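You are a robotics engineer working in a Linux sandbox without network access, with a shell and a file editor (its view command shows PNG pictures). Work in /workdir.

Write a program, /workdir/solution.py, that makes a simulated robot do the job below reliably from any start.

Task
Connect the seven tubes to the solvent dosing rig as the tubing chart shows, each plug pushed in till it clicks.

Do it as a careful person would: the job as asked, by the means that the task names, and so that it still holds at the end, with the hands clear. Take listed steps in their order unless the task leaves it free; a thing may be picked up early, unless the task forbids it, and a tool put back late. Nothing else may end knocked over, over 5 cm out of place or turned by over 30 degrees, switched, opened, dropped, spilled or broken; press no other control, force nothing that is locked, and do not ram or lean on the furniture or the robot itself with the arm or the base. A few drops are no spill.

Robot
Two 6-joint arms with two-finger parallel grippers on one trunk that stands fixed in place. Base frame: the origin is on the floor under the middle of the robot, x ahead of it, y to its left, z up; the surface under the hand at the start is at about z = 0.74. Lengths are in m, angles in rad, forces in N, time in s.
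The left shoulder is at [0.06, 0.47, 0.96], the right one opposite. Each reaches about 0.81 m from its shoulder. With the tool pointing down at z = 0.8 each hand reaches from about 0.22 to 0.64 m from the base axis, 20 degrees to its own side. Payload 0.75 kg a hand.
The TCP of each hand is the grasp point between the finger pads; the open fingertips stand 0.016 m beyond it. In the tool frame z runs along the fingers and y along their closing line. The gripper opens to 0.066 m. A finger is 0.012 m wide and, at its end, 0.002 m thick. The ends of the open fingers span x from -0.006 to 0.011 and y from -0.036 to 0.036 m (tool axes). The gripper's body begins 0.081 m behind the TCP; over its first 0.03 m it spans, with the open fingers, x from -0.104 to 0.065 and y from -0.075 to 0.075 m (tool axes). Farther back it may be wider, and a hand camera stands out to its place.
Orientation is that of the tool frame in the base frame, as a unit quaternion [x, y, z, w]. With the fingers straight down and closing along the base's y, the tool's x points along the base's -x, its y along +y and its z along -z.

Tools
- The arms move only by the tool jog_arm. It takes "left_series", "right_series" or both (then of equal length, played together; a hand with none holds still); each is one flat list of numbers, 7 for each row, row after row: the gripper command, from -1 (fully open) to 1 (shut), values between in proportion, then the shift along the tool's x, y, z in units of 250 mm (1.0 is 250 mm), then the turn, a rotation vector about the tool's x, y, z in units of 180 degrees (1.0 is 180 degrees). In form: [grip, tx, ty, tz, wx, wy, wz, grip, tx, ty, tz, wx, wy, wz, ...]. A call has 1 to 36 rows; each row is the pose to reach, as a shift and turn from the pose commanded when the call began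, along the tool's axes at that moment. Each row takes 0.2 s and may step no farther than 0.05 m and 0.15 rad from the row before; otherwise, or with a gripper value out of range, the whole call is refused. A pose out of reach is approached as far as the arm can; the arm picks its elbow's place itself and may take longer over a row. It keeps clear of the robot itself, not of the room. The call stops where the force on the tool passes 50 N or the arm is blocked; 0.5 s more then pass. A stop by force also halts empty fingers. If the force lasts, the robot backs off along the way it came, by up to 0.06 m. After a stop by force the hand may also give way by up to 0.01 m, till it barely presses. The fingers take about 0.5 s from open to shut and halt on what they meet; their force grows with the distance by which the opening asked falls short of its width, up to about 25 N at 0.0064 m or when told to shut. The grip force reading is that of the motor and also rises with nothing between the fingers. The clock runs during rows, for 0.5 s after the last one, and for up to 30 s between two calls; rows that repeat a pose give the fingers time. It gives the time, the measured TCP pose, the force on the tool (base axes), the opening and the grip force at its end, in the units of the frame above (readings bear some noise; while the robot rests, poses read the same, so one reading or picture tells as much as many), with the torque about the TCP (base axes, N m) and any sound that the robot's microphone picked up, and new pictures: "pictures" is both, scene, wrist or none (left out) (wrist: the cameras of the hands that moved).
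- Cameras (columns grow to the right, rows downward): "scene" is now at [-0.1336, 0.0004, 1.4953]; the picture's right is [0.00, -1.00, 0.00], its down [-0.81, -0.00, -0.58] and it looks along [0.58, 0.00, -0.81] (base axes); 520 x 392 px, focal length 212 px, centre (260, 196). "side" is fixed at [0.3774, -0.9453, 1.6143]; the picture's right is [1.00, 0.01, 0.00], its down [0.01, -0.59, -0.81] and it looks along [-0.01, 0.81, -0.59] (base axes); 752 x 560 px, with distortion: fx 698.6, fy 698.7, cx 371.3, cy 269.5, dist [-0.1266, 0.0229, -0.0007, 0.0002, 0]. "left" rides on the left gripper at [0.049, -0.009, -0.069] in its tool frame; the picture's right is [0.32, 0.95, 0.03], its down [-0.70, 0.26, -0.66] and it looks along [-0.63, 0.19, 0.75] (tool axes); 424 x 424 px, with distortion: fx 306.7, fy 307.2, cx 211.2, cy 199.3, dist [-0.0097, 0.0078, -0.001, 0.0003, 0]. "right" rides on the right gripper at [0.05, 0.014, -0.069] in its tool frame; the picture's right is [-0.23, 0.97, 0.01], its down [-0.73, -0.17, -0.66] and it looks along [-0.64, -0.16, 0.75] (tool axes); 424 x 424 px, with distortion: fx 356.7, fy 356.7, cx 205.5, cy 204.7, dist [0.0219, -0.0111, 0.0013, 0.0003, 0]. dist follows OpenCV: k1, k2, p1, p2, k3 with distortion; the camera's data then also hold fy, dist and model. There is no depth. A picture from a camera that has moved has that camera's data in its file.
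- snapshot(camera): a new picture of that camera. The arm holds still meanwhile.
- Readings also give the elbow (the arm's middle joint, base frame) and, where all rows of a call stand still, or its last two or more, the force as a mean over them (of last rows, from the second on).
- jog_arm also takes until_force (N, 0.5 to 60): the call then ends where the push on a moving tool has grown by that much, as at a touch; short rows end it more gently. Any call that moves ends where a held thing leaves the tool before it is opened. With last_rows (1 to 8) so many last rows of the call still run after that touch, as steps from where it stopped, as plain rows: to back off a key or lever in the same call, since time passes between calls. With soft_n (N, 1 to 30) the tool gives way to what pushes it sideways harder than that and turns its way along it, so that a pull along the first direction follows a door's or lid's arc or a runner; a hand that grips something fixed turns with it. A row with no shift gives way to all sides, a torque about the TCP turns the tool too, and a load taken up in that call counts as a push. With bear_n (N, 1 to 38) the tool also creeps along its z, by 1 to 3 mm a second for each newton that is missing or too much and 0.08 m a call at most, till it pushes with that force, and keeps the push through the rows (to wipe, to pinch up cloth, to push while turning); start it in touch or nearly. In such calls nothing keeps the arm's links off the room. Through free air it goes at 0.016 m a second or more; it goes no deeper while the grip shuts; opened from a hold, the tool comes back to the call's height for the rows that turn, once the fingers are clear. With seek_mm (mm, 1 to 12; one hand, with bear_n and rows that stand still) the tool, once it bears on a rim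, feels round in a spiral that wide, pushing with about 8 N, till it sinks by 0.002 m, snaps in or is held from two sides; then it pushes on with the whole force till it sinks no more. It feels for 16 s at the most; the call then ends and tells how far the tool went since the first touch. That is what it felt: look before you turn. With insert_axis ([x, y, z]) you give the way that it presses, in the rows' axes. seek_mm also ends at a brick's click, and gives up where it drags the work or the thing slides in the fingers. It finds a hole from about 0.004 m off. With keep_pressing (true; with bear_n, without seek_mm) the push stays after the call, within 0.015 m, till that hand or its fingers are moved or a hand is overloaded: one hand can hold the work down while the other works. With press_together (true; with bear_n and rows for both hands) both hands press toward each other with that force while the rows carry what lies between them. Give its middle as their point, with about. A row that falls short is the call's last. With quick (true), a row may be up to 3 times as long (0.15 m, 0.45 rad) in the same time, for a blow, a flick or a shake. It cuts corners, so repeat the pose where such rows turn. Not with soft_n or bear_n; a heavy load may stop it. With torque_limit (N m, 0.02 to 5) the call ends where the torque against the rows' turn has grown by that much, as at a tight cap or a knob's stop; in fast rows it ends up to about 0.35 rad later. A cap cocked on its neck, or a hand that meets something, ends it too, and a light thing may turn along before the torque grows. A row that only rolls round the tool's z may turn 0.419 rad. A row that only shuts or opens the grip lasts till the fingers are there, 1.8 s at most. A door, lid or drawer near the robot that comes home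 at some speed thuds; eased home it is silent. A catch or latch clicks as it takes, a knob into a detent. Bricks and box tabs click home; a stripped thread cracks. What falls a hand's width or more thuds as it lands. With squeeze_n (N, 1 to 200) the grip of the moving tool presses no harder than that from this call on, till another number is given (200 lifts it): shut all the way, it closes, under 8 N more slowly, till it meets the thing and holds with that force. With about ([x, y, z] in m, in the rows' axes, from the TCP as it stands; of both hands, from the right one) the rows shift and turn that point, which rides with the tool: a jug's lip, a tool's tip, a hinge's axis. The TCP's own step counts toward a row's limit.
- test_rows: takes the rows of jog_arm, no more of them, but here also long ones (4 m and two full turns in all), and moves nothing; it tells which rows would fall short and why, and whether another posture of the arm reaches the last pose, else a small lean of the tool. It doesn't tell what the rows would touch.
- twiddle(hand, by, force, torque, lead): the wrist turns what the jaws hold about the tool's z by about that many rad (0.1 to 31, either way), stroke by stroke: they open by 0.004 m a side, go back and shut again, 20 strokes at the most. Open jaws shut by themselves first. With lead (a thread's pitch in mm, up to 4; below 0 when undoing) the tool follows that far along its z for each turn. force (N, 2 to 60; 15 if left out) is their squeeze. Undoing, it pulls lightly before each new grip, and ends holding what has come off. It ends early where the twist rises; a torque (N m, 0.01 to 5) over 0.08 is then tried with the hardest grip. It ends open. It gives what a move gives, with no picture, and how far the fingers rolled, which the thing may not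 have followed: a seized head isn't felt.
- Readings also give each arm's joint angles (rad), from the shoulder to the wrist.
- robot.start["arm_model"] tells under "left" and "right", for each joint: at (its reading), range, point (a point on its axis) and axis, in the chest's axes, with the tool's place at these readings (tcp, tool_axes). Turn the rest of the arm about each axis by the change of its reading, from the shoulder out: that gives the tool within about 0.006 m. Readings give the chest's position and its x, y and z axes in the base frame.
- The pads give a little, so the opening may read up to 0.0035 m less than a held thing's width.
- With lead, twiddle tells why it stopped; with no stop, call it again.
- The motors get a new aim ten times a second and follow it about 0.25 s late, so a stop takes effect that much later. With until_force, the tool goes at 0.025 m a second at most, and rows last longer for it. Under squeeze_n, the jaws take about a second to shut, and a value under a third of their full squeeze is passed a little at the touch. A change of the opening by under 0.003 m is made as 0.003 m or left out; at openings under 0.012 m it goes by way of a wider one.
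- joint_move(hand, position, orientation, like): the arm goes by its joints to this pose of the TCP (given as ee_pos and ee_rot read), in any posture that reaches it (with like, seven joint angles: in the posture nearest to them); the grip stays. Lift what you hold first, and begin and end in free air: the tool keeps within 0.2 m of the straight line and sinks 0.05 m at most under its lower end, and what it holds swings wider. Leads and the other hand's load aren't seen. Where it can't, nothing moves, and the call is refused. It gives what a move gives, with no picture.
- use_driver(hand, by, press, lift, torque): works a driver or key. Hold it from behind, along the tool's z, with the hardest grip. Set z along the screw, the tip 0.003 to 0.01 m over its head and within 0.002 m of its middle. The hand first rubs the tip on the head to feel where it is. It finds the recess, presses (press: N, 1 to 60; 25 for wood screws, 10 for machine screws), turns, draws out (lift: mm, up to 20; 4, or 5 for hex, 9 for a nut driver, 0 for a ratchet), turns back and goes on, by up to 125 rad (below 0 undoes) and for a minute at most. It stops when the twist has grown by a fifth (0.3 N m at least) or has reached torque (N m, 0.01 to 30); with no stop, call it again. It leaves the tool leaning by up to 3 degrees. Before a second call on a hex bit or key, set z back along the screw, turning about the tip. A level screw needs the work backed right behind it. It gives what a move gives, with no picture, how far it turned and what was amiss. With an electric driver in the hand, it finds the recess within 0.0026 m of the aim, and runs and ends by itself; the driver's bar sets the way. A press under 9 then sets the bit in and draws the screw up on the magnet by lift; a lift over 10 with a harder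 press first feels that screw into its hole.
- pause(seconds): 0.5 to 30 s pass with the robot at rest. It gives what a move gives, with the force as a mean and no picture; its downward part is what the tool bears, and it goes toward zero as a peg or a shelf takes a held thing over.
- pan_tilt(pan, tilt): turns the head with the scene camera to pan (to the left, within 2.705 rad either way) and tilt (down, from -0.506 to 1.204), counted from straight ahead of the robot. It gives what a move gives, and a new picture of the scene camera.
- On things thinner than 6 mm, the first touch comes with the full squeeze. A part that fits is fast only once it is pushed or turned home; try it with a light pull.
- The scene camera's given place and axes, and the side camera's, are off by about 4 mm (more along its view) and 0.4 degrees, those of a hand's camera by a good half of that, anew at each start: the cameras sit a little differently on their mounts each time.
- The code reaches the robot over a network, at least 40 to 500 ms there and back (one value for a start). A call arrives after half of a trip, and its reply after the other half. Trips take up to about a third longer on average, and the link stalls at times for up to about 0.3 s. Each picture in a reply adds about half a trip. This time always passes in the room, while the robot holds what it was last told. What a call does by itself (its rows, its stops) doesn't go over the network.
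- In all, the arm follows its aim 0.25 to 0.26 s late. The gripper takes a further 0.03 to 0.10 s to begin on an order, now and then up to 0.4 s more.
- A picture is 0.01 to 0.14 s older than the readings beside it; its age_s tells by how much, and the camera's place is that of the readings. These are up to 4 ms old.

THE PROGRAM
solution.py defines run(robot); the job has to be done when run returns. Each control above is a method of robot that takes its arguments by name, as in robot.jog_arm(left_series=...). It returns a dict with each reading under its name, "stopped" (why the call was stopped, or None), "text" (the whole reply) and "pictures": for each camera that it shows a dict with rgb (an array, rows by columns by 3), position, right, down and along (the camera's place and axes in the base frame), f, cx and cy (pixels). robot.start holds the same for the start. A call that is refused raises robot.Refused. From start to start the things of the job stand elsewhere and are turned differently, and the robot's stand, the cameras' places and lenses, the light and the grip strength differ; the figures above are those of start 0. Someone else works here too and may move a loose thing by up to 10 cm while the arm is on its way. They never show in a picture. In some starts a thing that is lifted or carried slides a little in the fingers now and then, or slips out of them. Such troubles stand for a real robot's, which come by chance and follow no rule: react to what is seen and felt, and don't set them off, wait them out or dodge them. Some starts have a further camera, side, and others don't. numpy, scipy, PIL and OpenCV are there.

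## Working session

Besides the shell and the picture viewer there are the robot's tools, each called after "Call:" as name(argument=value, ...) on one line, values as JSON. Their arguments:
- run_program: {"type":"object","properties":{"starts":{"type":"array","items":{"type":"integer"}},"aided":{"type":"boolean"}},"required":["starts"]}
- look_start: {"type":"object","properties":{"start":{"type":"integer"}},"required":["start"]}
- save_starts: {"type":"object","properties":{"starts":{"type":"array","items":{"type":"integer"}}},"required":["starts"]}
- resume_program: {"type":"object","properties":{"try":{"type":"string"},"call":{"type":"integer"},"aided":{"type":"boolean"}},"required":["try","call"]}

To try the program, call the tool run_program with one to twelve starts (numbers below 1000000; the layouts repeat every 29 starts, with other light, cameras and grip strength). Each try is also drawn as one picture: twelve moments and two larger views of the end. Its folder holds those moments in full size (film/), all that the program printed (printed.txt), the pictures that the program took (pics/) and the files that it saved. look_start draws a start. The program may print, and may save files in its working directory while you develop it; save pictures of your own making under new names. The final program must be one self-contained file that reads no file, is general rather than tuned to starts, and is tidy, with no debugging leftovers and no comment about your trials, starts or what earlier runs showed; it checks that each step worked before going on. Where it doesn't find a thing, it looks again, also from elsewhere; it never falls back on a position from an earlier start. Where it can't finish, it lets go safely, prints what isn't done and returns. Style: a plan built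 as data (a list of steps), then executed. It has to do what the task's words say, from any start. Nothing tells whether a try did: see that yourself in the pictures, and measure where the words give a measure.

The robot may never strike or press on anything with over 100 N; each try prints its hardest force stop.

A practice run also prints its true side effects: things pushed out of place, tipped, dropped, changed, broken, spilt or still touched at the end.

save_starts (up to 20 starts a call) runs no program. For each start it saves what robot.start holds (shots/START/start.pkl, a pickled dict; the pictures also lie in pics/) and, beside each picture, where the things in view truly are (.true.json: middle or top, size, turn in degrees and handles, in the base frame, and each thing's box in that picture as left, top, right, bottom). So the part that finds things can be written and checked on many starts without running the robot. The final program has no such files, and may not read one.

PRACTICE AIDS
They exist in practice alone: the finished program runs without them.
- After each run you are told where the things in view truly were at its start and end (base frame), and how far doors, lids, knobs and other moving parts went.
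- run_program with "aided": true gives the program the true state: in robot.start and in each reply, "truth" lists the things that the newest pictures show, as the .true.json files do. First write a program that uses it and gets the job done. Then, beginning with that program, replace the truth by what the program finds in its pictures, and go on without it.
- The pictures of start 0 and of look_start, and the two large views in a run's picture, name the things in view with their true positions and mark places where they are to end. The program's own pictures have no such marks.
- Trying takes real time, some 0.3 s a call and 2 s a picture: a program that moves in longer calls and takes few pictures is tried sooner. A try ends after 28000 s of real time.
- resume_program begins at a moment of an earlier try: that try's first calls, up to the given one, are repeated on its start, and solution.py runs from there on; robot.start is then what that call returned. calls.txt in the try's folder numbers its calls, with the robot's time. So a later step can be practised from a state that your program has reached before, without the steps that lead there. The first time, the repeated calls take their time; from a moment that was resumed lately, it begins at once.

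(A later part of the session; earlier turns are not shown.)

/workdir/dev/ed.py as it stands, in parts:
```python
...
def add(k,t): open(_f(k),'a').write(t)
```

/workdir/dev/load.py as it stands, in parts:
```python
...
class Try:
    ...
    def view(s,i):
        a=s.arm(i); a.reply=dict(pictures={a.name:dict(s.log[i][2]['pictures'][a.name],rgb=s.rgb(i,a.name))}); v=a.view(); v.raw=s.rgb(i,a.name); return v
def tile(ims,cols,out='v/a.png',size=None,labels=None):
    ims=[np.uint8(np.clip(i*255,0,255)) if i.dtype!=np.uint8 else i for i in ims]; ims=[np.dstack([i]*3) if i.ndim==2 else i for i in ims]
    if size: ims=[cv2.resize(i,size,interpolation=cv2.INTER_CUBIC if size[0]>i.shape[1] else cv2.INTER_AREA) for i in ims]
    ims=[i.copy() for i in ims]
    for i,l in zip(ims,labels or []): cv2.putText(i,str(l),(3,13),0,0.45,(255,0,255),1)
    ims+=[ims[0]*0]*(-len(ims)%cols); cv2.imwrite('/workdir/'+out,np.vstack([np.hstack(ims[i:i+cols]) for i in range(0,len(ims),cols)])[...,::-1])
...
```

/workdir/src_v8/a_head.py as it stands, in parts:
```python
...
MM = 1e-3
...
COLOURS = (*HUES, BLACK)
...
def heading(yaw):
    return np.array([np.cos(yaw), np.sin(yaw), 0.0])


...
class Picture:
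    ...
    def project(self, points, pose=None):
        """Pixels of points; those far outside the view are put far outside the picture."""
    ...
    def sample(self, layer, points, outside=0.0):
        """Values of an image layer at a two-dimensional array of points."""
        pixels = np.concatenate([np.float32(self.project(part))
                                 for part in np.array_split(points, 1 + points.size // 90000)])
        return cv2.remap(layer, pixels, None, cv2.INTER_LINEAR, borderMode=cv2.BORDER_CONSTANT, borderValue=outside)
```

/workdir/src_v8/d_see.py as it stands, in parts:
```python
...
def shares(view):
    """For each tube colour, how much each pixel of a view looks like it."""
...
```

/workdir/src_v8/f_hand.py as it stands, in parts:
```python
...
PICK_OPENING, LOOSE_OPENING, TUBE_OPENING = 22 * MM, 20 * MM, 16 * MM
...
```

Call:
run_program(starts=[72500,75401,78304,81208,84109,87012,89913,92815,95717,98603])

```text
start 72500: the program ran to its end; ended at 1417 s after 553 calls; force stops 5, the hardest at 58 N; side effects: none; picture: runs/027_start72500/film.png
truly, at the start (base frame, m): red tube middle [0.349, 0.201, 0.744]; red tube plug middle [0.343, 0.42, 0.746], turned -37.0 degrees; red tube plug middle [0.371, -0.025, 0.746], turned -13.0 degrees; orange tube middle [0.237, 0.024, 0.742]; orange tube plug middle [0.238, 0.245, 0.746], turned 23.0 degrees; orange tube plug middle [0.228, -0.19, 0.746], turned 40.0 degrees; yellow tube middle [0.438, 0.158, 0.742]; yellow tube plug middle [0.49, 0.382, 0.746], turned -11.0 degrees; yellow tube plug middle [0.375, -0.061, 0.746], turned -30.0 degrees; green tube middle [0.339, 0.036, 0.747]; green tube plug middle [0.301, 0.258, 0.746], turned 14.0 degrees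; green tube plug middle [0.356, -0.194, 0.746], turned -175.0 degrees; blue tube middle [0.446, 0.065, 0.744]; blue tube plug middle [0.486, 0.289, 0.746], turned -6.0 degrees; blue tube plug middle [0.441, -0.163, 0.746], turned -4.0 degrees; purple tube middle [0.275, 0.22, 0.742]
truly, at the end (base frame, m): red tube middle [0.397, 0.312, 0.763]; red tube plug middle [0.506, 0.433, 0.784], turned -89.0 degrees; red tube plug middle [0.503, 0.223, 0.784], turned 92.0 degrees; orange tube middle [0.409, 0.25, 0.774]; orange tube plug middle [0.506, 0.372, 0.784], turned -89.0 degrees; orange tube plug middle [0.502, 0.193, 0.784], turned 85.0 degrees; yellow tube middle [0.388, 0.287, 0.761]; yellow tube plug middle [0.505, 0.313, 0.784], turned 84.0 degrees; green tube middle [0.419, 0.07, 0.766]; green tube plug middle [0.502, 0.13, 0.784], turned -90.0 degrees; green tube plug middle [0.498, -0.076, 0.784], turned 90.0 degrees; blue tube middle [0.408, 0.012, 0.758]; blue tube plug middle [0.502, 0.16, 0.784], turned -85.0 degrees; blue tube plug middle [0.498, -0.136, 0.784], turned 90.0 degrees; purple tube middle [0.411, -0.036, 0.762]; purple tube plug middle [0.502, 0.099, 0.784], turned -88.0 degrees
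Setback: the left arm was stopped: stopped in row 8 (left hand): the force on the tool passed its limit at 54 N (the readings are from after the stop); the commanded pose is now the measured one
Setback: the left arm was stopped: stopped in row 4 (left hand): the force on the tool passed its limit at 57 N (the readings are from after the stop); the commanded pose is now the measured one
Setback: the left arm was stopped: stopped in row 4 (left hand): the force on the tool passed its limit at 54 N (the readings are from after the stop); the commanded pose is now the measured one
Setback: the left arm was stopped: stopped in row 4 (left hand): the force on the tool passed its limit at 50 N (the readings are from after the stop); the commanded pose is now the measured one
Setback with the green tube: the left arm was stopped: stopped in row 16 (left hand): the force on the tool passed its limit at 58 N (the readings are from after the stop); the commanded pose is now the measured one
All seven tubes are connected as the chart shows.

start 75401: the program ran to its end; ended at 1647 s after 613 calls; force stops 0; side effects: none; picture: runs/027_start75401/film.png
truly, at the start (base frame, m): red tube middle [0.375, 0.201, 0.755]; red tube plug middle [0.42, 0.425, 0.755], turned -13.0 degrees; red tube plug middle [0.406, -0.015, 0.756], turned 28.0 degrees; orange tube middle [0.293, -0.053, 0.752]; orange tube plug middle [0.33, 0.176, 0.756], turned -16.0 degrees; orange tube plug middle [0.261, -0.282, 0.755], turned -8.0 degrees; yellow tube middle [0.546, 0.169, 0.753]; yellow tube plug middle [0.545, 0.385, 0.756], turned -147.0 degrees; yellow tube plug middle [0.524, -0.061, 0.755], turned -5.0 degrees; green tube middle [0.365, 0.051, 0.752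]; green tube plug middle [0.377, 0.281, 0.755], turned -10.0 degrees; green tube plug middle [0.342, -0.178, 0.755], turned -17.0 degrees; blue tube middle [0.495, 0.041, 0.752]; blue tube plug middle [0.504, 0.271, 0.755], turned 5.0 degrees; blue tube plug middle [0.456, -0.187, 0.755], turned -12.0 degrees; purple tube middle [0.32, 0.151, 0.752]
truly, at the end (base frame, m): red tube middle [0.465, 0.301, 0.773]; red tube plug middle [0.563, 0.183, 0.794], turned 84.0 degrees; orange tube middle [0.457, 0.259, 0.774]; orange tube plug middle [0.58, 0.333, 0.794], turned -99.0 degrees; orange tube plug middle [0.56, 0.152, 0.794], turned -96.0 degrees; yellow tube middle [0.463, 0.275, 0.77]; yellow tube plug middle [0.573, 0.273, 0.794], turned 82.0 degrees; yellow tube plug middle [0.567, 0.214, 0.794], turned 84.0 degrees; green tube middle [0.433, 0.001, 0.768]; green tube plug middle [0.553, 0.09, 0.794], turned -93.0 degrees; green tube plug middle [0.531, -0.117, 0.794], turned 88.0 degrees; blue tube middle [0.45, -0.014, 0.769]; blue tube plug middle [0.557, 0.121, 0.794], turned -95.0 degrees; blue tube plug middle [0.524, -0.177, 0.794], turned 85.0 degrees; purple tube middle [0.439, -0.078, 0.776]; purple tube plug middle [0.55, 0.058, 0.794], turned -95.0 degrees
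Setback with the yellow tube: the plug sits badly in the fingers
Setback with the orange tube: the tube can't be taken as it lies
All seven tubes are connected as the chart shows.

start 78304: the program ran to its end; ended at 1108 s after 425 calls; force stops 0; side effects: none; picture: runs/027_start78304/film.png
truly, at the start (base frame, m): red tube middle [0.441, 0.208, 0.735]; red tube plug middle [0.476, 0.42, 0.737], turned 38.0 degrees; red tube plug middle [0.398, -0.015, 0.736], turned -1.0 degrees; orange tube middle [0.297, 0.12, 0.733]; orange tube plug middle [0.285, -0.11, 0.736], turned -10.0 degrees; yellow tube middle [0.473, 0.206, 0.733]; yellow tube plug middle [0.539, 0.405, 0.736], turned -62.0 degrees; yellow tube plug middle [0.449, -0.017, 0.736], turned -25.0 degrees; green tube middle [0.367, -0.016, 0.733]; green tube plug middle [0.398, -0.237, 0.736], turned 28.0 degrees; blue tube middle [0.526, 0.054, 0.733]; blue tube plug middle [0.511, 0.282, 0.736], turned 14.0 degrees; blue tube plug middle [0.486, -0.17, 0.736], turned -21.0 degrees; purple tube middle [0.332, 0.124, 0.733]; purple tube plug middle [0.394, 0.315, 0.736], turned -65.0 degrees; purple tube plug middle [0.321, -0.102, 0.736], turned -13.0 degrees
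truly, at the end (base frame, m): red tube middle [0.466, 0.323, 0.75]; red tube plug middle [0.582, 0.416, 0.773], turned -94.0 degrees; red tube plug middle [0.568, 0.214, 0.773], turned -94.0 degrees; orange tube middle [0.458, 0.279, 0.753]; orange tube plug middle [0.565, 0.184, 0.773], turned 88.0 degrees; yellow tube middle [0.459, 0.297, 0.75]; yellow tube plug middle [0.57, 0.244, 0.773], turned 87.0 degrees; green tube middle [0.443, 0.033, 0.752]; green tube plug middle [0.561, 0.125, 0.773], turned -93.0 degrees; green tube plug middle [0.547, -0.073, 0.773], turned 89.0 degrees; blue tube middle [0.458, 0.018, 0.75]; blue tube plug middle [0.563, 0.155, 0.773], turned -94.0 degrees; blue tube plug middle [0.543, -0.131, 0.773], turned 85.0 degrees; purple tube middle [0.453, -0.041, 0.757]; purple tube plug middle [0.559, 0.095, 0.773], turned -93.0 degrees; purple tube plug middle [0.539, -0.189, 0.773], turned 86.0 degrees
All seven tubes are connected as the chart shows.

start 81208: the program ran to its end; ended at 1072 s after 414 calls; force stops 0; side effects: none; picture: runs/027_start81208/film.png
truly, at the start (base frame, m): red tube middle [0.381, 0.179, 0.747]; red tube plug middle [0.39, 0.41, 0.749], turned -3.0 degrees; red tube plug middle [0.345, -0.047, 0.749], turned 160.0 degrees; orange tube middle [0.295, -0.022, 0.746]; orange tube plug middle [0.298, 0.207, 0.749], turned -8.0 degrees; orange tube plug middle [0.331, -0.249, 0.749], turned 12.0 degrees; yellow tube middle [0.467, 0.195, 0.746]; yellow tube plug middle [0.51, 0.417, 0.749], turned -31.0 degrees; yellow tube plug middle [0.45, -0.035, 0.749], turned -15.0 degrees; green tube middle [0.378, 0.05, 0.746]; green tube plug middle [0.359, 0.28, 0.749],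 turned 5.0 degrees; green tube plug middle [0.394, -0.173, 0.749], turned -20.0 degrees; blue tube middle [0.432, 0.107, 0.747]; blue tube plug middle [0.431, 0.325, 0.749], turned -23.0 degrees; blue tube plug middle [0.474, -0.112, 0.749], turned -180.0 degrees; purple tube middle [0.33, 0.109, 0.746]
truly, at the end (base frame, m): red tube middle [0.452, 0.307, 0.766]; red tube plug middle [0.557, 0.198, 0.786], turned -96.0 degrees; orange tube middle [0.448, 0.268, 0.767]; orange tube plug middle [0.567, 0.345, 0.786], turned -91.0 degrees; orange tube plug middle [0.555, 0.167, 0.787], turned 87.0 degrees; yellow tube middle [0.445, 0.269, 0.762]; yellow tube plug middle [0.563, 0.286, 0.786], turned -92.0 degrees; yellow tube plug middle [0.559, 0.228, 0.786], turned 90.0 degrees; green tube middle [0.436, 0.007, 0.763]; green tube plug middle [0.552, 0.106, 0.787], turned -94.0 degrees; green tube plug middle [0.538, -0.097, 0.786], turned 89.0 degrees; blue tube middle [0.45, -0.001, 0.764]; blue tube plug middle [0.554, 0.136, 0.787], turned -93.0 degrees; blue tube plug middle [0.535, -0.156, 0.786], turned -98.0 degrees; purple tube middle [0.444, -0.063, 0.77]; purple tube plug middle [0.55, 0.075, 0.787], turned -92.0 degrees
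All seven tubes are connected as the chart shows.

start 84109: the program ran to its end; ended at 1205 s after 486 calls; force stops 0; side effects: none; picture: runs/027_start84109/film.png
truly, at the start (base frame, m): red tube middle [0.412, 0.262, 0.737]; red tube plug middle [0.414, 0.493, 0.741], turned 4.0 degrees; red tube plug middle [0.367, 0.038, 0.741], turned -27.0 degrees; orange tube middle [0.337, 0.126, 0.739]; orange tube plug middle [0.388, 0.336, 0.741], turned -42.0 degrees; orange tube plug middle [0.374, -0.093, 0.741], turned 5.0 degrees; yellow tube middle [0.466, 0.162, 0.737]; yellow tube plug middle [0.472, 0.394, 0.741], turned -1.0 degrees; yellow tube plug middle [0.461, -0.069, 0.741], turned -1.0 degrees; green tube middle [0.424, -0.041, 0.737]; green tube plug middle [0.442, 0.188, 0.741], turned 4.0 degrees; green tube plug middle [0.374, -0.266, 0.741], turned -13.0 degrees; blue tube middle [0.479, 0.047, 0.738]; blue tube plug middle [0.506, 0.271, 0.741], turned -33.0 degrees; blue tube plug middle [0.474, -0.184, 0.741], turned -2.0 degrees; purple tube middle [0.285, 0.097, 0.737]
truly, at the end (base frame, m): red tube middle [0.412, 0.324, 0.756]; red tube plug middle [0.529, 0.421, 0.779], turned -91.0 degrees; red tube plug middle [0.517, 0.212, 0.779], turned 89.0 degrees; orange tube middle [0.409, 0.275, 0.759]; orange tube plug middle [0.526, 0.361, 0.779], turned -95.0 degrees; orange tube plug middle [0.516, 0.181, 0.779], turned 88.0 degrees; yellow tube middle [0.405, 0.264, 0.754]; yellow tube plug middle [0.523, 0.301, 0.779], turned -91.0 degrees; yellow tube plug middle [0.52, 0.243, 0.779], turned 88.0 degrees; green tube middle [0.396, 0.022, 0.754]; green tube plug middle [0.512, 0.119, 0.779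], turned -90.0 degrees; green tube plug middle [0.501, -0.087, 0.779], turned 89.0 degrees; blue tube middle [0.416, 0.006, 0.754]; blue tube plug middle [0.514, 0.15, 0.779], turned -86.0 degrees; blue tube plug middle [0.497, -0.147, 0.779], turned 101.0 degrees; purple tube middle [0.406, -0.052, 0.762]
All seven tubes are connected as the chart shows.

start 87012: the program ran to its end; ended at 1094 s after 443 calls; force stops 0; side effects: none; picture: runs/027_start87012/film.png
truly, at the start (base frame, m): red tube middle [0.443, 0.256, 0.739]; red tube plug middle [0.489, 0.482, 0.743], turned -12.0 degrees; red tube plug middle [0.396, 0.03, 0.743], turned -12.0 degrees; orange tube middle [0.314, 0.041, 0.739]; orange tube plug middle [0.287, 0.271, 0.743], turned 7.0 degrees; orange tube plug middle [0.341, -0.188, 0.743], turned 7.0 degrees; yellow tube middle [0.477, 0.146, 0.739]; yellow tube plug middle [0.493, 0.369, 0.743], turned -10.0 degrees; yellow tube plug middle [0.551, -0.062, 0.743], turned 37.0 degrees; green tube middle [0.366, 0.093, 0.739]; green tube plug middle [0.359, 0.324, 0.743], turned 2.0 degrees; green tube plug middle [0.368, -0.137, 0.743], turned 3.0 degrees; blue tube middle [0.463, 0.083, 0.742]; blue tube plug middle [0.553, 0.285, 0.743], turned -23.0 degrees; blue tube plug middle [0.501, -0.102, 0.743], turned 57.0 degrees; purple tube middle [0.313, 0.142, 0.739]
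truly, at the end (base frame, m): red tube middle [0.443, 0.352, 0.759]; red tube plug middle [0.553, 0.455, 0.779], turned -89.0 degrees; red tube plug middle [0.557, 0.254, 0.779], turned -91.0 degrees; orange tube middle [0.442, 0.312, 0.76]; orange tube plug middle [0.555, 0.397, 0.779], turned -87.0 degrees; orange tube plug middle [0.558, 0.224, 0.78], turned 89.0 degrees; yellow tube middle [0.442, 0.321, 0.756]; yellow tube plug middle [0.555, 0.34, 0.779], turned -88.0 degrees; yellow tube plug middle [0.556, 0.283, 0.779], turned 94.0 degrees; green tube middle [0.45, 0.066, 0.755]; green tube plug middle [0.559, 0.165, 0.779], turned -87.0 degrees; green tube plug middle [0.562, -0.033, 0.779], turned 94.0 degrees; blue tube middle [0.465, 0.05, 0.756]; blue tube plug middle [0.558, 0.194, 0.779], turned -84.0 degrees; blue tube plug middle [0.563, -0.09, 0.779], turned 91.0 degrees; purple tube middle [0.462, -0.008, 0.763]
All seven tubes are connected as the chart shows.

start 89913: the program ran to its end; ended at 1091 s after 441 calls; force stops 0; side effects: none; picture: runs/027_start89913/film.png
truly, at the start (base frame, m): red tube middle [0.373, 0.265, 0.748]; red tube plug middle [0.341, 0.491, 0.751], turned -2.0 degrees; red tube plug middle [0.416, 0.04, 0.751], turned -1.0 degrees; orange tube middle [0.323, 0.089, 0.748]; orange tube plug middle [0.298, 0.316, 0.751], turned 15.0 degrees; orange tube plug middle [0.306, -0.139, 0.751], turned -17.0 degrees; yellow tube middle [0.471, 0.269, 0.748]; yellow tube plug middle [0.392, 0.485, 0.751], turned 15.0 degrees; yellow tube plug middle [0.526, 0.046, 0.751], turned 10.0 degrees; green tube middle [0.37, 0.062, 0.748]; green tube plug middle [0.37, 0.292, 0.751], turned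 -3.0 degrees; green tube plug middle [0.379, -0.169, 0.751], turned 3.0 degrees; blue tube middle [0.493, 0.089, 0.748]; blue tube plug middle [0.481, 0.318, 0.751], turned -3.0 degrees; blue tube plug middle [0.492, -0.141, 0.751], turned -9.0 degrees; purple tube middle [0.349, 0.179, 0.748]
truly, at the end (base frame, m): red tube middle [0.418, 0.351, 0.767]; red tube plug middle [0.524, 0.464, 0.788], turned -87.0 degrees; red tube plug middle [0.534, 0.264, 0.787], turned 94.0 degrees; orange tube middle [0.417, 0.315, 0.768]; orange tube plug middle [0.527, 0.407, 0.788], turned -87.0 degrees; orange tube plug middle [0.535, 0.235, 0.788], turned 93.0 degrees; yellow tube middle [0.415, 0.313, 0.763]; yellow tube plug middle [0.53, 0.349, 0.787], turned 88.0 degrees; yellow tube plug middle [0.532, 0.293, 0.787], turned 95.0 degrees; green tube middle [0.432, 0.068, 0.765]; green tube plug middle [0.538, 0.175, 0.787], turned -86.0 degrees; green tube plug middle [0.547, -0.021, 0.788], turned 91.0 degrees; blue tube middle [0.447, 0.063, 0.763]; blue tube plug middle [0.537, 0.205, 0.788], turned -87.0 degrees; blue tube plug middle [0.549, -0.078, 0.787], turned 97.0 degrees; purple tube middle [0.449, 0.002, 0.768]
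All seven tubes are connected as the chart shows.

start 92815: the program ran to its end; ended at 1464 s after 595 calls; force stops 0; side effects: none; picture: runs/027_start92815/film.png
truly, at the start (base frame, m): red tube middle [0.448, 0.171, 0.736]; red tube plug middle [0.469, 0.382, 0.738], turned 22.0 degrees; red tube plug middle [0.341, -0.029, 0.739], turned -28.0 degrees; orange tube middle [0.282, 0.005, 0.735]; orange tube plug middle [0.261, 0.235, 0.738], turned 14.0 degrees; orange tube plug middle [0.278, -0.226, 0.738], turned -2.0 degrees; yellow tube middle [0.538, 0.151, 0.736]; yellow tube plug middle [0.563, 0.38, 0.738], turned -6.0 degrees; yellow tube plug middle [0.459, -0.057, 0.738], turned -41.0 degrees; green tube middle [0.372, 0.046, 0.735]; green tube plug middle [0.386, 0.278, 0.738], turned -3.0 degrees; green tube plug middle [0.358, -0.185, 0.738], turned -3.0 degrees; blue tube middle [0.542, 0.088, 0.737]; blue tube plug middle [0.541, 0.318, 0.739], turned 7.0 degrees; blue tube plug middle [0.507, -0.14, 0.738], turned -14.0 degrees; purple tube middle [0.306, 0.084, 0.735]
truly, at the end (base frame, m): red tube middle [0.452, 0.307, 0.756]; red tube plug middle [0.571, 0.404, 0.777], turned -92.0 degrees; red tube plug middle [0.555, 0.192, 0.777], turned 87.0 degrees; orange tube middle [0.446, 0.264, 0.758]; orange tube plug middle [0.567, 0.343, 0.777], turned -94.0 degrees; orange tube plug middle [0.553, 0.161, 0.778], turned 85.0 degrees; yellow tube middle [0.442, 0.26, 0.752]; yellow tube plug middle [0.562, 0.283, 0.777], turned -93.0 degrees; yellow tube plug middle [0.557, 0.223, 0.777], turned 89.0 degrees; green tube middle [0.429, 0.001, 0.753]; green tube plug middle [0.548, 0.098, 0.777],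 turned -92.0 degrees; green tube plug middle [0.532, -0.11, 0.777], turned 88.0 degrees; blue tube middle [0.449, -0.008, 0.754]; blue tube plug middle [0.55, 0.129, 0.777], turned 92.0 degrees; blue tube plug middle [0.527, -0.171, 0.777], turned 83.0 degrees; purple tube middle [0.441, -0.075, 0.753]
Setback with the yellow tube: the plug sits badly in the fingers
Setback with the blue tube: the plug didn't go in
Setback with the purple tube: the fingers hold no plug
All seven tubes are connected as the chart shows.

start 95717: the program ran to its end; ended at 1619 s after 575 calls; force stops 0; side effects: none; picture: runs/027_start95717/film.png
truly, at the start (base frame, m): red tube middle [0.438, 0.258, 0.741]; red tube plug middle [0.47, 0.488, 0.745], turned -9.0 degrees; red tube plug middle [0.402, 0.03, 0.745], turned -6.0 degrees; orange tube middle [0.321, 0.019, 0.741]; orange tube plug middle [0.257, 0.234, 0.745], turned 16.0 degrees; orange tube plug middle [0.303, -0.201, 0.745], turned -30.0 degrees; yellow tube middle [0.423, 0.155, 0.743]; yellow tube plug middle [0.444, 0.386, 0.745], turned 173.0 degrees; yellow tube plug middle [0.404, -0.075, 0.745], turned -7.0 degrees; green tube middle [0.379, 0.09, 0.742]; green tube plug middle [0.399, -0.141, 0.745], turned 6.0 degrees; blue tube middle [0.474, 0.157, 0.741]; blue tube plug middle [0.495, 0.383, 0.745], turned -19.0 degrees; blue tube plug middle [0.494, -0.073, 0.745], turned 0.0 degrees; purple tube middle [0.368, 0.207, 0.741]; purple tube plug middle [0.378, 0.439, 0.745], turned -3.0 degrees
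truly, at the end (base frame, m): red tube middle [0.437, 0.355, 0.762]; red tube plug middle [0.552, 0.256, 0.783], turned -85.0 degrees; orange tube middle [0.438, 0.295, 0.761]; orange tube plug middle [0.546, 0.406, 0.783], turned -86.0 degrees; orange tube plug middle [0.553, 0.225, 0.782], turned 99.0 degrees; yellow tube middle [0.445, 0.282, 0.76]; yellow tube plug middle [0.549, 0.287, 0.782], turned 96.0 degrees; green tube middle [0.461, 0.042, 0.767]; green tube plug middle [0.556, 0.162, 0.783], turned -87.0 degrees; green tube plug middle [0.565, -0.044, 0.783], turned 94.0 degrees; blue tube middle [0.468, 0.041, 0.758]; blue tube plug middle [0.554, 0.193, 0.783], turned -83.0 degrees; blue tube plug middle [0.567, -0.105, 0.783], turned 94.0 degrees; purple tube middle [0.473, -0.007, 0.762]; purple tube plug middle [0.557, 0.131, 0.783], turned -83.0 degrees; purple tube plug middle [0.569, -0.165, 0.783], turned 94.0 degrees
Setback with the black tube: the left arm was stopped: stopped in row 4 (left hand): the arm was blocked; the commanded pose is now the measured one
Setback: the left arm was stopped: stopped in row 14 (left hand): the arm was blocked; the commanded pose is now the measured one
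Setback with the green tube: it caught on a connected tube
All seven tubes are connected as the chart shows.

start 98603: the program ran to its end; ended at 1176 s after 444 calls; force stops 0; side effects: none; picture: runs/027_start98603/film.png
truly, at the start (base frame, m): red tube middle [0.352, 0.123, 0.734]; red tube plug middle [0.379, 0.35, 0.737], turned -7.0 degrees; red tube plug middle [0.361, -0.107, 0.737], turned 13.0 degrees; orange tube middle [0.226, 0.049, 0.734]; orange tube plug middle [0.252, 0.278, 0.737], turned -6.0 degrees; orange tube plug middle [0.202, -0.181, 0.737], turned -6.0 degrees; yellow tube middle [0.463, 0.166, 0.734]; yellow tube plug middle [0.489, 0.394, 0.737], turned -3.0 degrees; yellow tube plug middle [0.46, -0.063, 0.737], turned -1.0 degrees; green tube middle [0.291, 0.047, 0.734]; green tube plug middle [0.332, 0.273, 0.737], turned -11.0 degrees; green tube plug middle [0.302, -0.175, 0.737], turned 30.0 degrees; blue tube middle [0.414, 0.06, 0.735]; blue tube plug middle [0.511, 0.248, 0.738], turned -42.0 degrees; blue tube plug middle [0.363, -0.154, 0.737], turned -33.0 degrees; purple tube middle [0.273, 0.174, 0.734]
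truly, at the end (base frame, m): red tube middle [0.416, 0.295, 0.753]; red tube plug middle [0.537, 0.376, 0.774], turned -96.0 degrees; red tube plug middle [0.513, 0.176, 0.774], turned 85.0 degrees; orange tube middle [0.407, 0.249, 0.753]; orange tube plug middle [0.53, 0.318, 0.774], turned -96.0 degrees; orange tube plug middle [0.51, 0.146, 0.773], turned 88.0 degrees; yellow tube middle [0.413, 0.26, 0.75]; yellow tube plug middle [0.523, 0.261, 0.774], turned -97.0 degrees; yellow tube plug middle [0.516, 0.205, 0.774], turned 86.0 degrees; green tube middle [0.394, -0.037, 0.76]; green tube plug middle [0.503, 0.087, 0.774], turned -95.0 degrees; green tube plug middle [0.479, -0.109, 0.774], turned 86.0 degrees; blue tube middle [0.393, -0.018, 0.752]; blue tube plug middle [0.506, 0.117, 0.774], turned 83.0 degrees; blue tube plug middle [0.473, -0.166, 0.774], turned -94.0 degrees; purple tube middle [0.385, -0.068, 0.754]
All seven tubes are connected as the chart shows.
```

```bash
cd /workdir; md5sum solution.py; for s in 72500 95717; do ls runs/027_start$s/pics/*.png | xargs -n1 basename | sort -n | sed 's/.png//; s/_left/L/; s/_right/R/' | tail -n +24 | tr '\n' ' '; echo; grep -v "jog_arm$" runs/027_start$s/calls.txt | cut -c1-110 | tail -12; done
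```

```text
5a85ff464fc6efe693916a459ed9d529  solution.py
030L 032R 035L 049L 051R 054L 061L 079L 080R 083L 091L 104L 105R 108L 116L 129L 130R 133L 139L 153L 154R 157L 159R 170R 171L 174L 175L 182L 194L 195R 198L 200R 207R 219R 220L 222L 224R 235R 236L 238L 240L 246L 260L 261R 263L 266R 273R 287R 288L 290L 293R 303R 304L 306R 317R 318L 320R 326R 338R 339L 341L 348L 361L 362R 365L 371L 382L 384R 386L 392L 404L 406R 408R 415R 426R 428L 430L 440L 441R 443L 454L 455R 457L 467L 468R 471L 481L 482R 484L 491L 508L 509L 510L 511L 512L 513L 514L 515L 516L 517L 518L 519L 520L 521L 522L 523L 525R 526R 527R 528R 529R 530L 533L 534L 541L 542R 544L 556L 557R 559L 572L 573R 575L 581L 595L 596L 597L 598L 599L 600L 601L 602L 603L 604L 606R 607R 608R 609R 
1 2.0 s joint_move
2 4.5 s joint_move
3 5.8 s pan_tilt
032L 034R 037L 050L 052R 055L 064L 082L 084R 087L 094L 107L 108R 111R 123R 124L 127L 133L 143L 144L 145R 148L 149L 157L 170L 172R 174R 183R 196R 197L 200L 208L 220L 221R 224L 231L 246L 247R 250R 261R 262L 265L 272L 285L 286R 288R 295R 307R 308L 311L 322L 323R 326R 336R 337L 339R 350R 351L 353R 359R 373R 374L 376L 384L 398L 399R 402R 412R 413L 415R 422R 440R 441L 443R 454R 455L 457R 467R 468L 470R 481R 482L 484R 494R 495L 497R 508R 509L 511R 521R 522L 524R 536R 537L 539L 550R 551L 553L 561L 573L 574R 576L 584L 596L 597R 599L 606L 620L 621L 622L 623L 624L 625L 626L 627L 628L 629L 630L 632R 633R 634R 
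1 2.0 s joint_move
2 4.9 s joint_move
3 6.4 s pan_tilt
```

```bash
cd /workdir; cat > dev/pics.py <<'E'
# pics.py cols size try numbers... : pictures of a clean-build try
exec(open('/workdir/dev/load.py').read())
cols,size,n=int(sys.argv[1]),int(sys.argv[2]),sys.argv[3]
F=[glob.glob(f'runs/{n}/pics/{int(i):03d}_*.png')[0] for i in sys.argv[4:]]
tile([cv2.imread(f)[...,::-1] for f in F],cols,size=(size,size),labels=[os.path.basename(f)[:-4] for f in F])
E
python3 dev/pics.py 4 330 027_start72500 484 491 508 509 512 513 518 523 530 533 534 541
```

```text
(no output)
```

View /workdir/v/a.png

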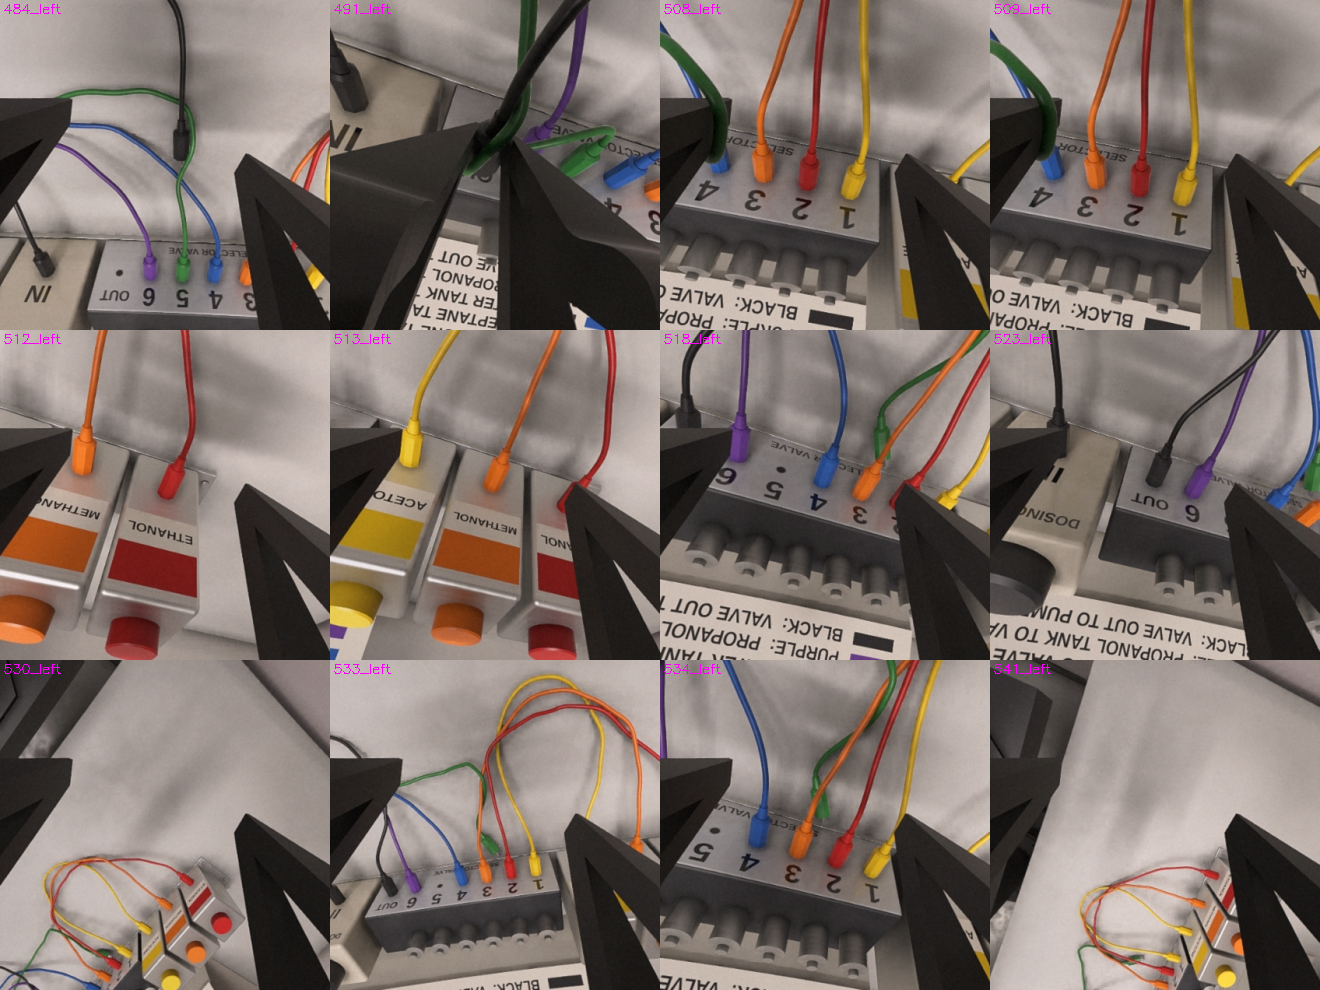

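```bash
cd /workdir; python3 dev/pics.py 4 330 027_start95717 127 133 143 144; grep -n "def nose_fouled" -A22 src/d_see.py; sed -n 440,462p runs/027_start72500/calls.txt | tr '\n' ';' | sed 's/ s jog_arm//g'; python3 -c "
import json
for n in (491,508,509): J=json.load(open(f'runs/027_start72500/pics/{n}_left.json')); print({k:v for k,v in J.items() if k not in ('right','down','along','dist')})"
```

```text
241:def nose_fouled(arm):
242-    """Whether a tube of another colour lies across the nose of the held plug, where the port would trap it."""
243-    view, hold = arm.view(), arm.hold
244-    along, across = np.meshgrid(np.arange(12, 38, 0.5) * MM, np.arange(-5, 5.1, 0.5) * MM)
245-    nose = arm.place + (hold.middle + along[..., None] * hold.axis + across[..., None] * (0, 1, 0)) @ arm.axes.T
246-    return any(view.sample(np.float32(shares(view)[colour] * (view.chroma > 0.09)), nose).mean() > 0.2
247-               for colour in HUES if colour != hold.colour)
440 1170.6;441 1173.9;442 1175.4;443 1177.0;444 1180.2;445 1181.8;446 1183.3;447 1186.6;448 1189.1;449 1191.6;450 1194.1;451 1195.8;452 1196.9;453 1198.2;454 1201.3;455 1203.6;456 1205.7;457 1207.2;458 1209.3;459 1210.8;460 1212.2;461 1213.7;462 1215.0;{'position': [0.3823, 0.0597, 0.8718], 'f': 320.5, 'cx': 220.7, 'cy': 209.9, 'fy': 319.7, 'model': 'radial', 'age_s': 0.054}
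{'position': [0.3685, 0.2334, 0.8986], 'f': 320.5, 'cx': 220.7, 'cy': 209.9, 'fy': 319.7, 'model': 'radial', 'age_s': 0.054}
{'position': [0.3674, 0.2401, 0.8978], 'f': 320.5, 'cx': 220.7, 'cy': 209.9, 'fy': 319.7, 'model': 'radial', 'age_s': 0.044}
```

View /workdir/v/a.png

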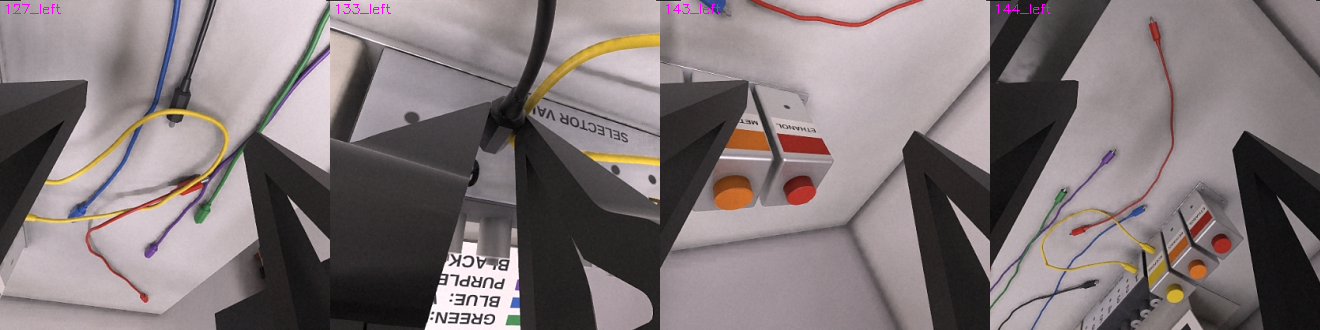

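```bash
cd /workdir; grep -n "^def shares" -A16 src/d_see.py | cut -c1-140; cat > /tmp/e.py <<'E'
exec(open('dev/ed.py').read())
add('d','''

def covered(view, colours, place, yaw, opening):
    """The greatest share that a tube of one of these colours has in the patch on which the fingers would close."""
    along, across = np.meshgrid(np.linspace(-10, 10, 41) * MM, np.linspace(-1, 1, 49) * (opening / 2 + 1 * MM))
    patch = place + along[..., None] * heading(yaw) + across[..., None] * heading(yaw + np.pi / 2)
    return max(((view.sample(np.float32(shares(view)[colour]), patch) > 0.5).mean() for colour in colours), default=0)
''')
E
python3 /tmp/e.py; cat > dev/cover.py <<'E'
exec(open('/workdir/dev/load.py').read())
from multiprocessing import Pool
PC=[dict(zip('roygbpk',COLOURS))[c] for c in 'royyrobgpkkgbp']
def one(name):
    try: t=Try(name)
    except Exception: return []
    out=[]; mv={}; last=None
    for l in t.out:
        if 'MOVE' in l: last=l.split('MOVE')[1].split()
        if '] close ' in l: mv[int(l[1:].split()[0])]=(last[0],last[1],'None match' not in l)
    for n in t.notes:
        if n[1]=='survey': seated=n[2]['seated']
        if n[1]=='close' and n[0] in mv and mv[n[0]][0]!='rake':
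            kind,colour,plug=mv[n[0]]; cs={PC[p] for p in seated}-{colour}
            if not cs: continue
            v=t.view(n[0]); r={c:covered(v,[c],n[2]['place'],n[2]['yaw'],PICK_OPENING if plug else TUBE_OPENING) for c in cs}; c=max(r,key=r.get)
            u=v.project(n[2]['place']); M=np.float32([[1.3,0,70-1.3*u[0]],[0,1.3,70-1.3*u[1]]])
            out.append((r[c],c,name,n[0],kind,colour,cv2.warpAffine(v.raw,M,(140,140))))
    return out
names=[os.path.basename(d) for k in ('014','015','016','020','021') for d in sorted(glob.glob(f'runs/{k}_*'))]
with Pool(4) as p: R=sum(p.map(one,names),[])
R.sort(key=lambda r:-r[0]); print(len(R),[sum(r[0]>x for r in R) for x in (0.005,0.02,0.04,0.08)])
tile([r[-1] for r in R[:32]],8,labels=[f'{r[0]:.2f} {r[1][:3]} {r[4][0]} {r[5][:3]}' for r in R[:32]])
E
timeout 550 python3 dev/cover.py
```

```text
72:def shares(view):
73-    """For each tube colour, how much each pixel of a view looks like it."""
74-    if not hasattr(view, "shares"):
75-        vivid = view.chroma / (view.value + 0.04)
76-        view.shares = {colour: hue_share(view.hue, colour) * ramp(vivid, 0.14, 0.36) for colour in HUES}
77-        ground = cv2.blur(cv2.morphologyEx(view.grey, cv2.MORPH_CLOSE, np.ones((45, 45))), (15, 15))
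78-        ground = np.maximum(ground, 0.6 * np.percentile(view.grey, 85))
79-        dull = ramp(vivid, 0.34, 0.2)
80-        dark = np.float32(ramp(view.value / ground, 0.62, 0.38) * dull)
81-        with_gloss = cv2.morphologyEx(dark, cv2.MORPH_CLOSE, np.ones((11, 11)))
82-        view.shares[BLACK] = np.maximum(dark, with_gloss * ramp(view.value / ground, 0.72, 0.58) * dull)
83-        for layer in view.shares.values():
84-            layer[view.fingers] = 0
85-    return view.shares
86-
87-
88-def cover(view, pixels, place, axis, part, grow=0.0):
716 [np.int64(211), np.int64(158), np.int64(114), np.int64(48)]
```

View /workdir/v/a.png

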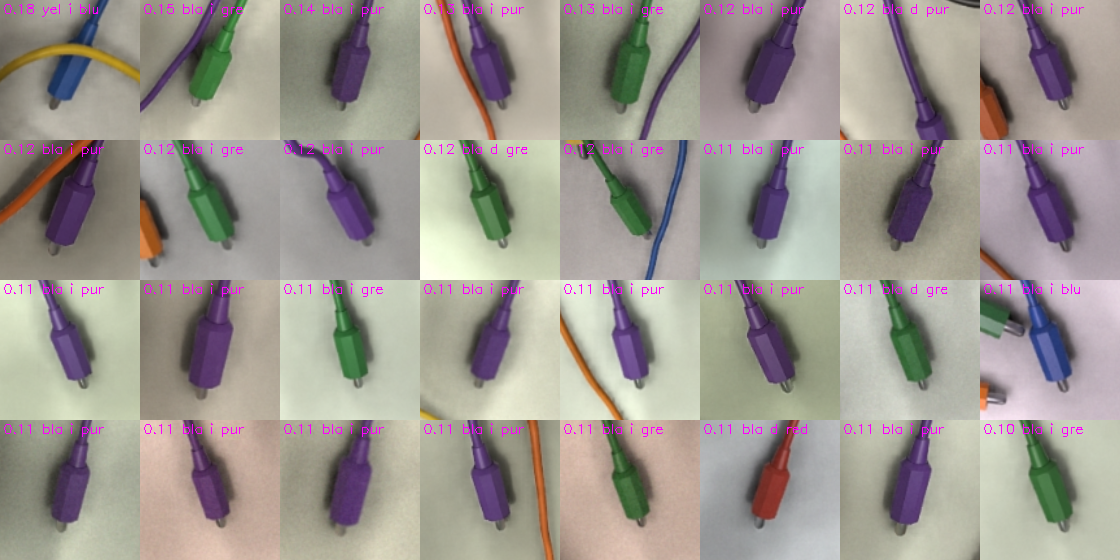

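```bash
cd /workdir; sed -i "s/cs={PC\[p\] for p in seated}-{colour}/cs={PC[p] for p in seated}-{colour,BLACK}/; s/R\[:32\]/R[:24]/g" dev/cover.py; echo "print([(r[2][:3]+r[2][9:],r[3]) for r in R[:10]])" >> dev/cover.py; timeout 550 python3 dev/cover.py
```

```text
664 [np.int64(9), np.int64(4), np.int64(3), np.int64(1)]
[('016428', 252), ('016393', 385), ('01413', 401), ('016436', 364), ('016393', 201), ('01413', 181), ('0151', 348), ('0202900', 374), ('0140', 103), ('0151', 334)]
```

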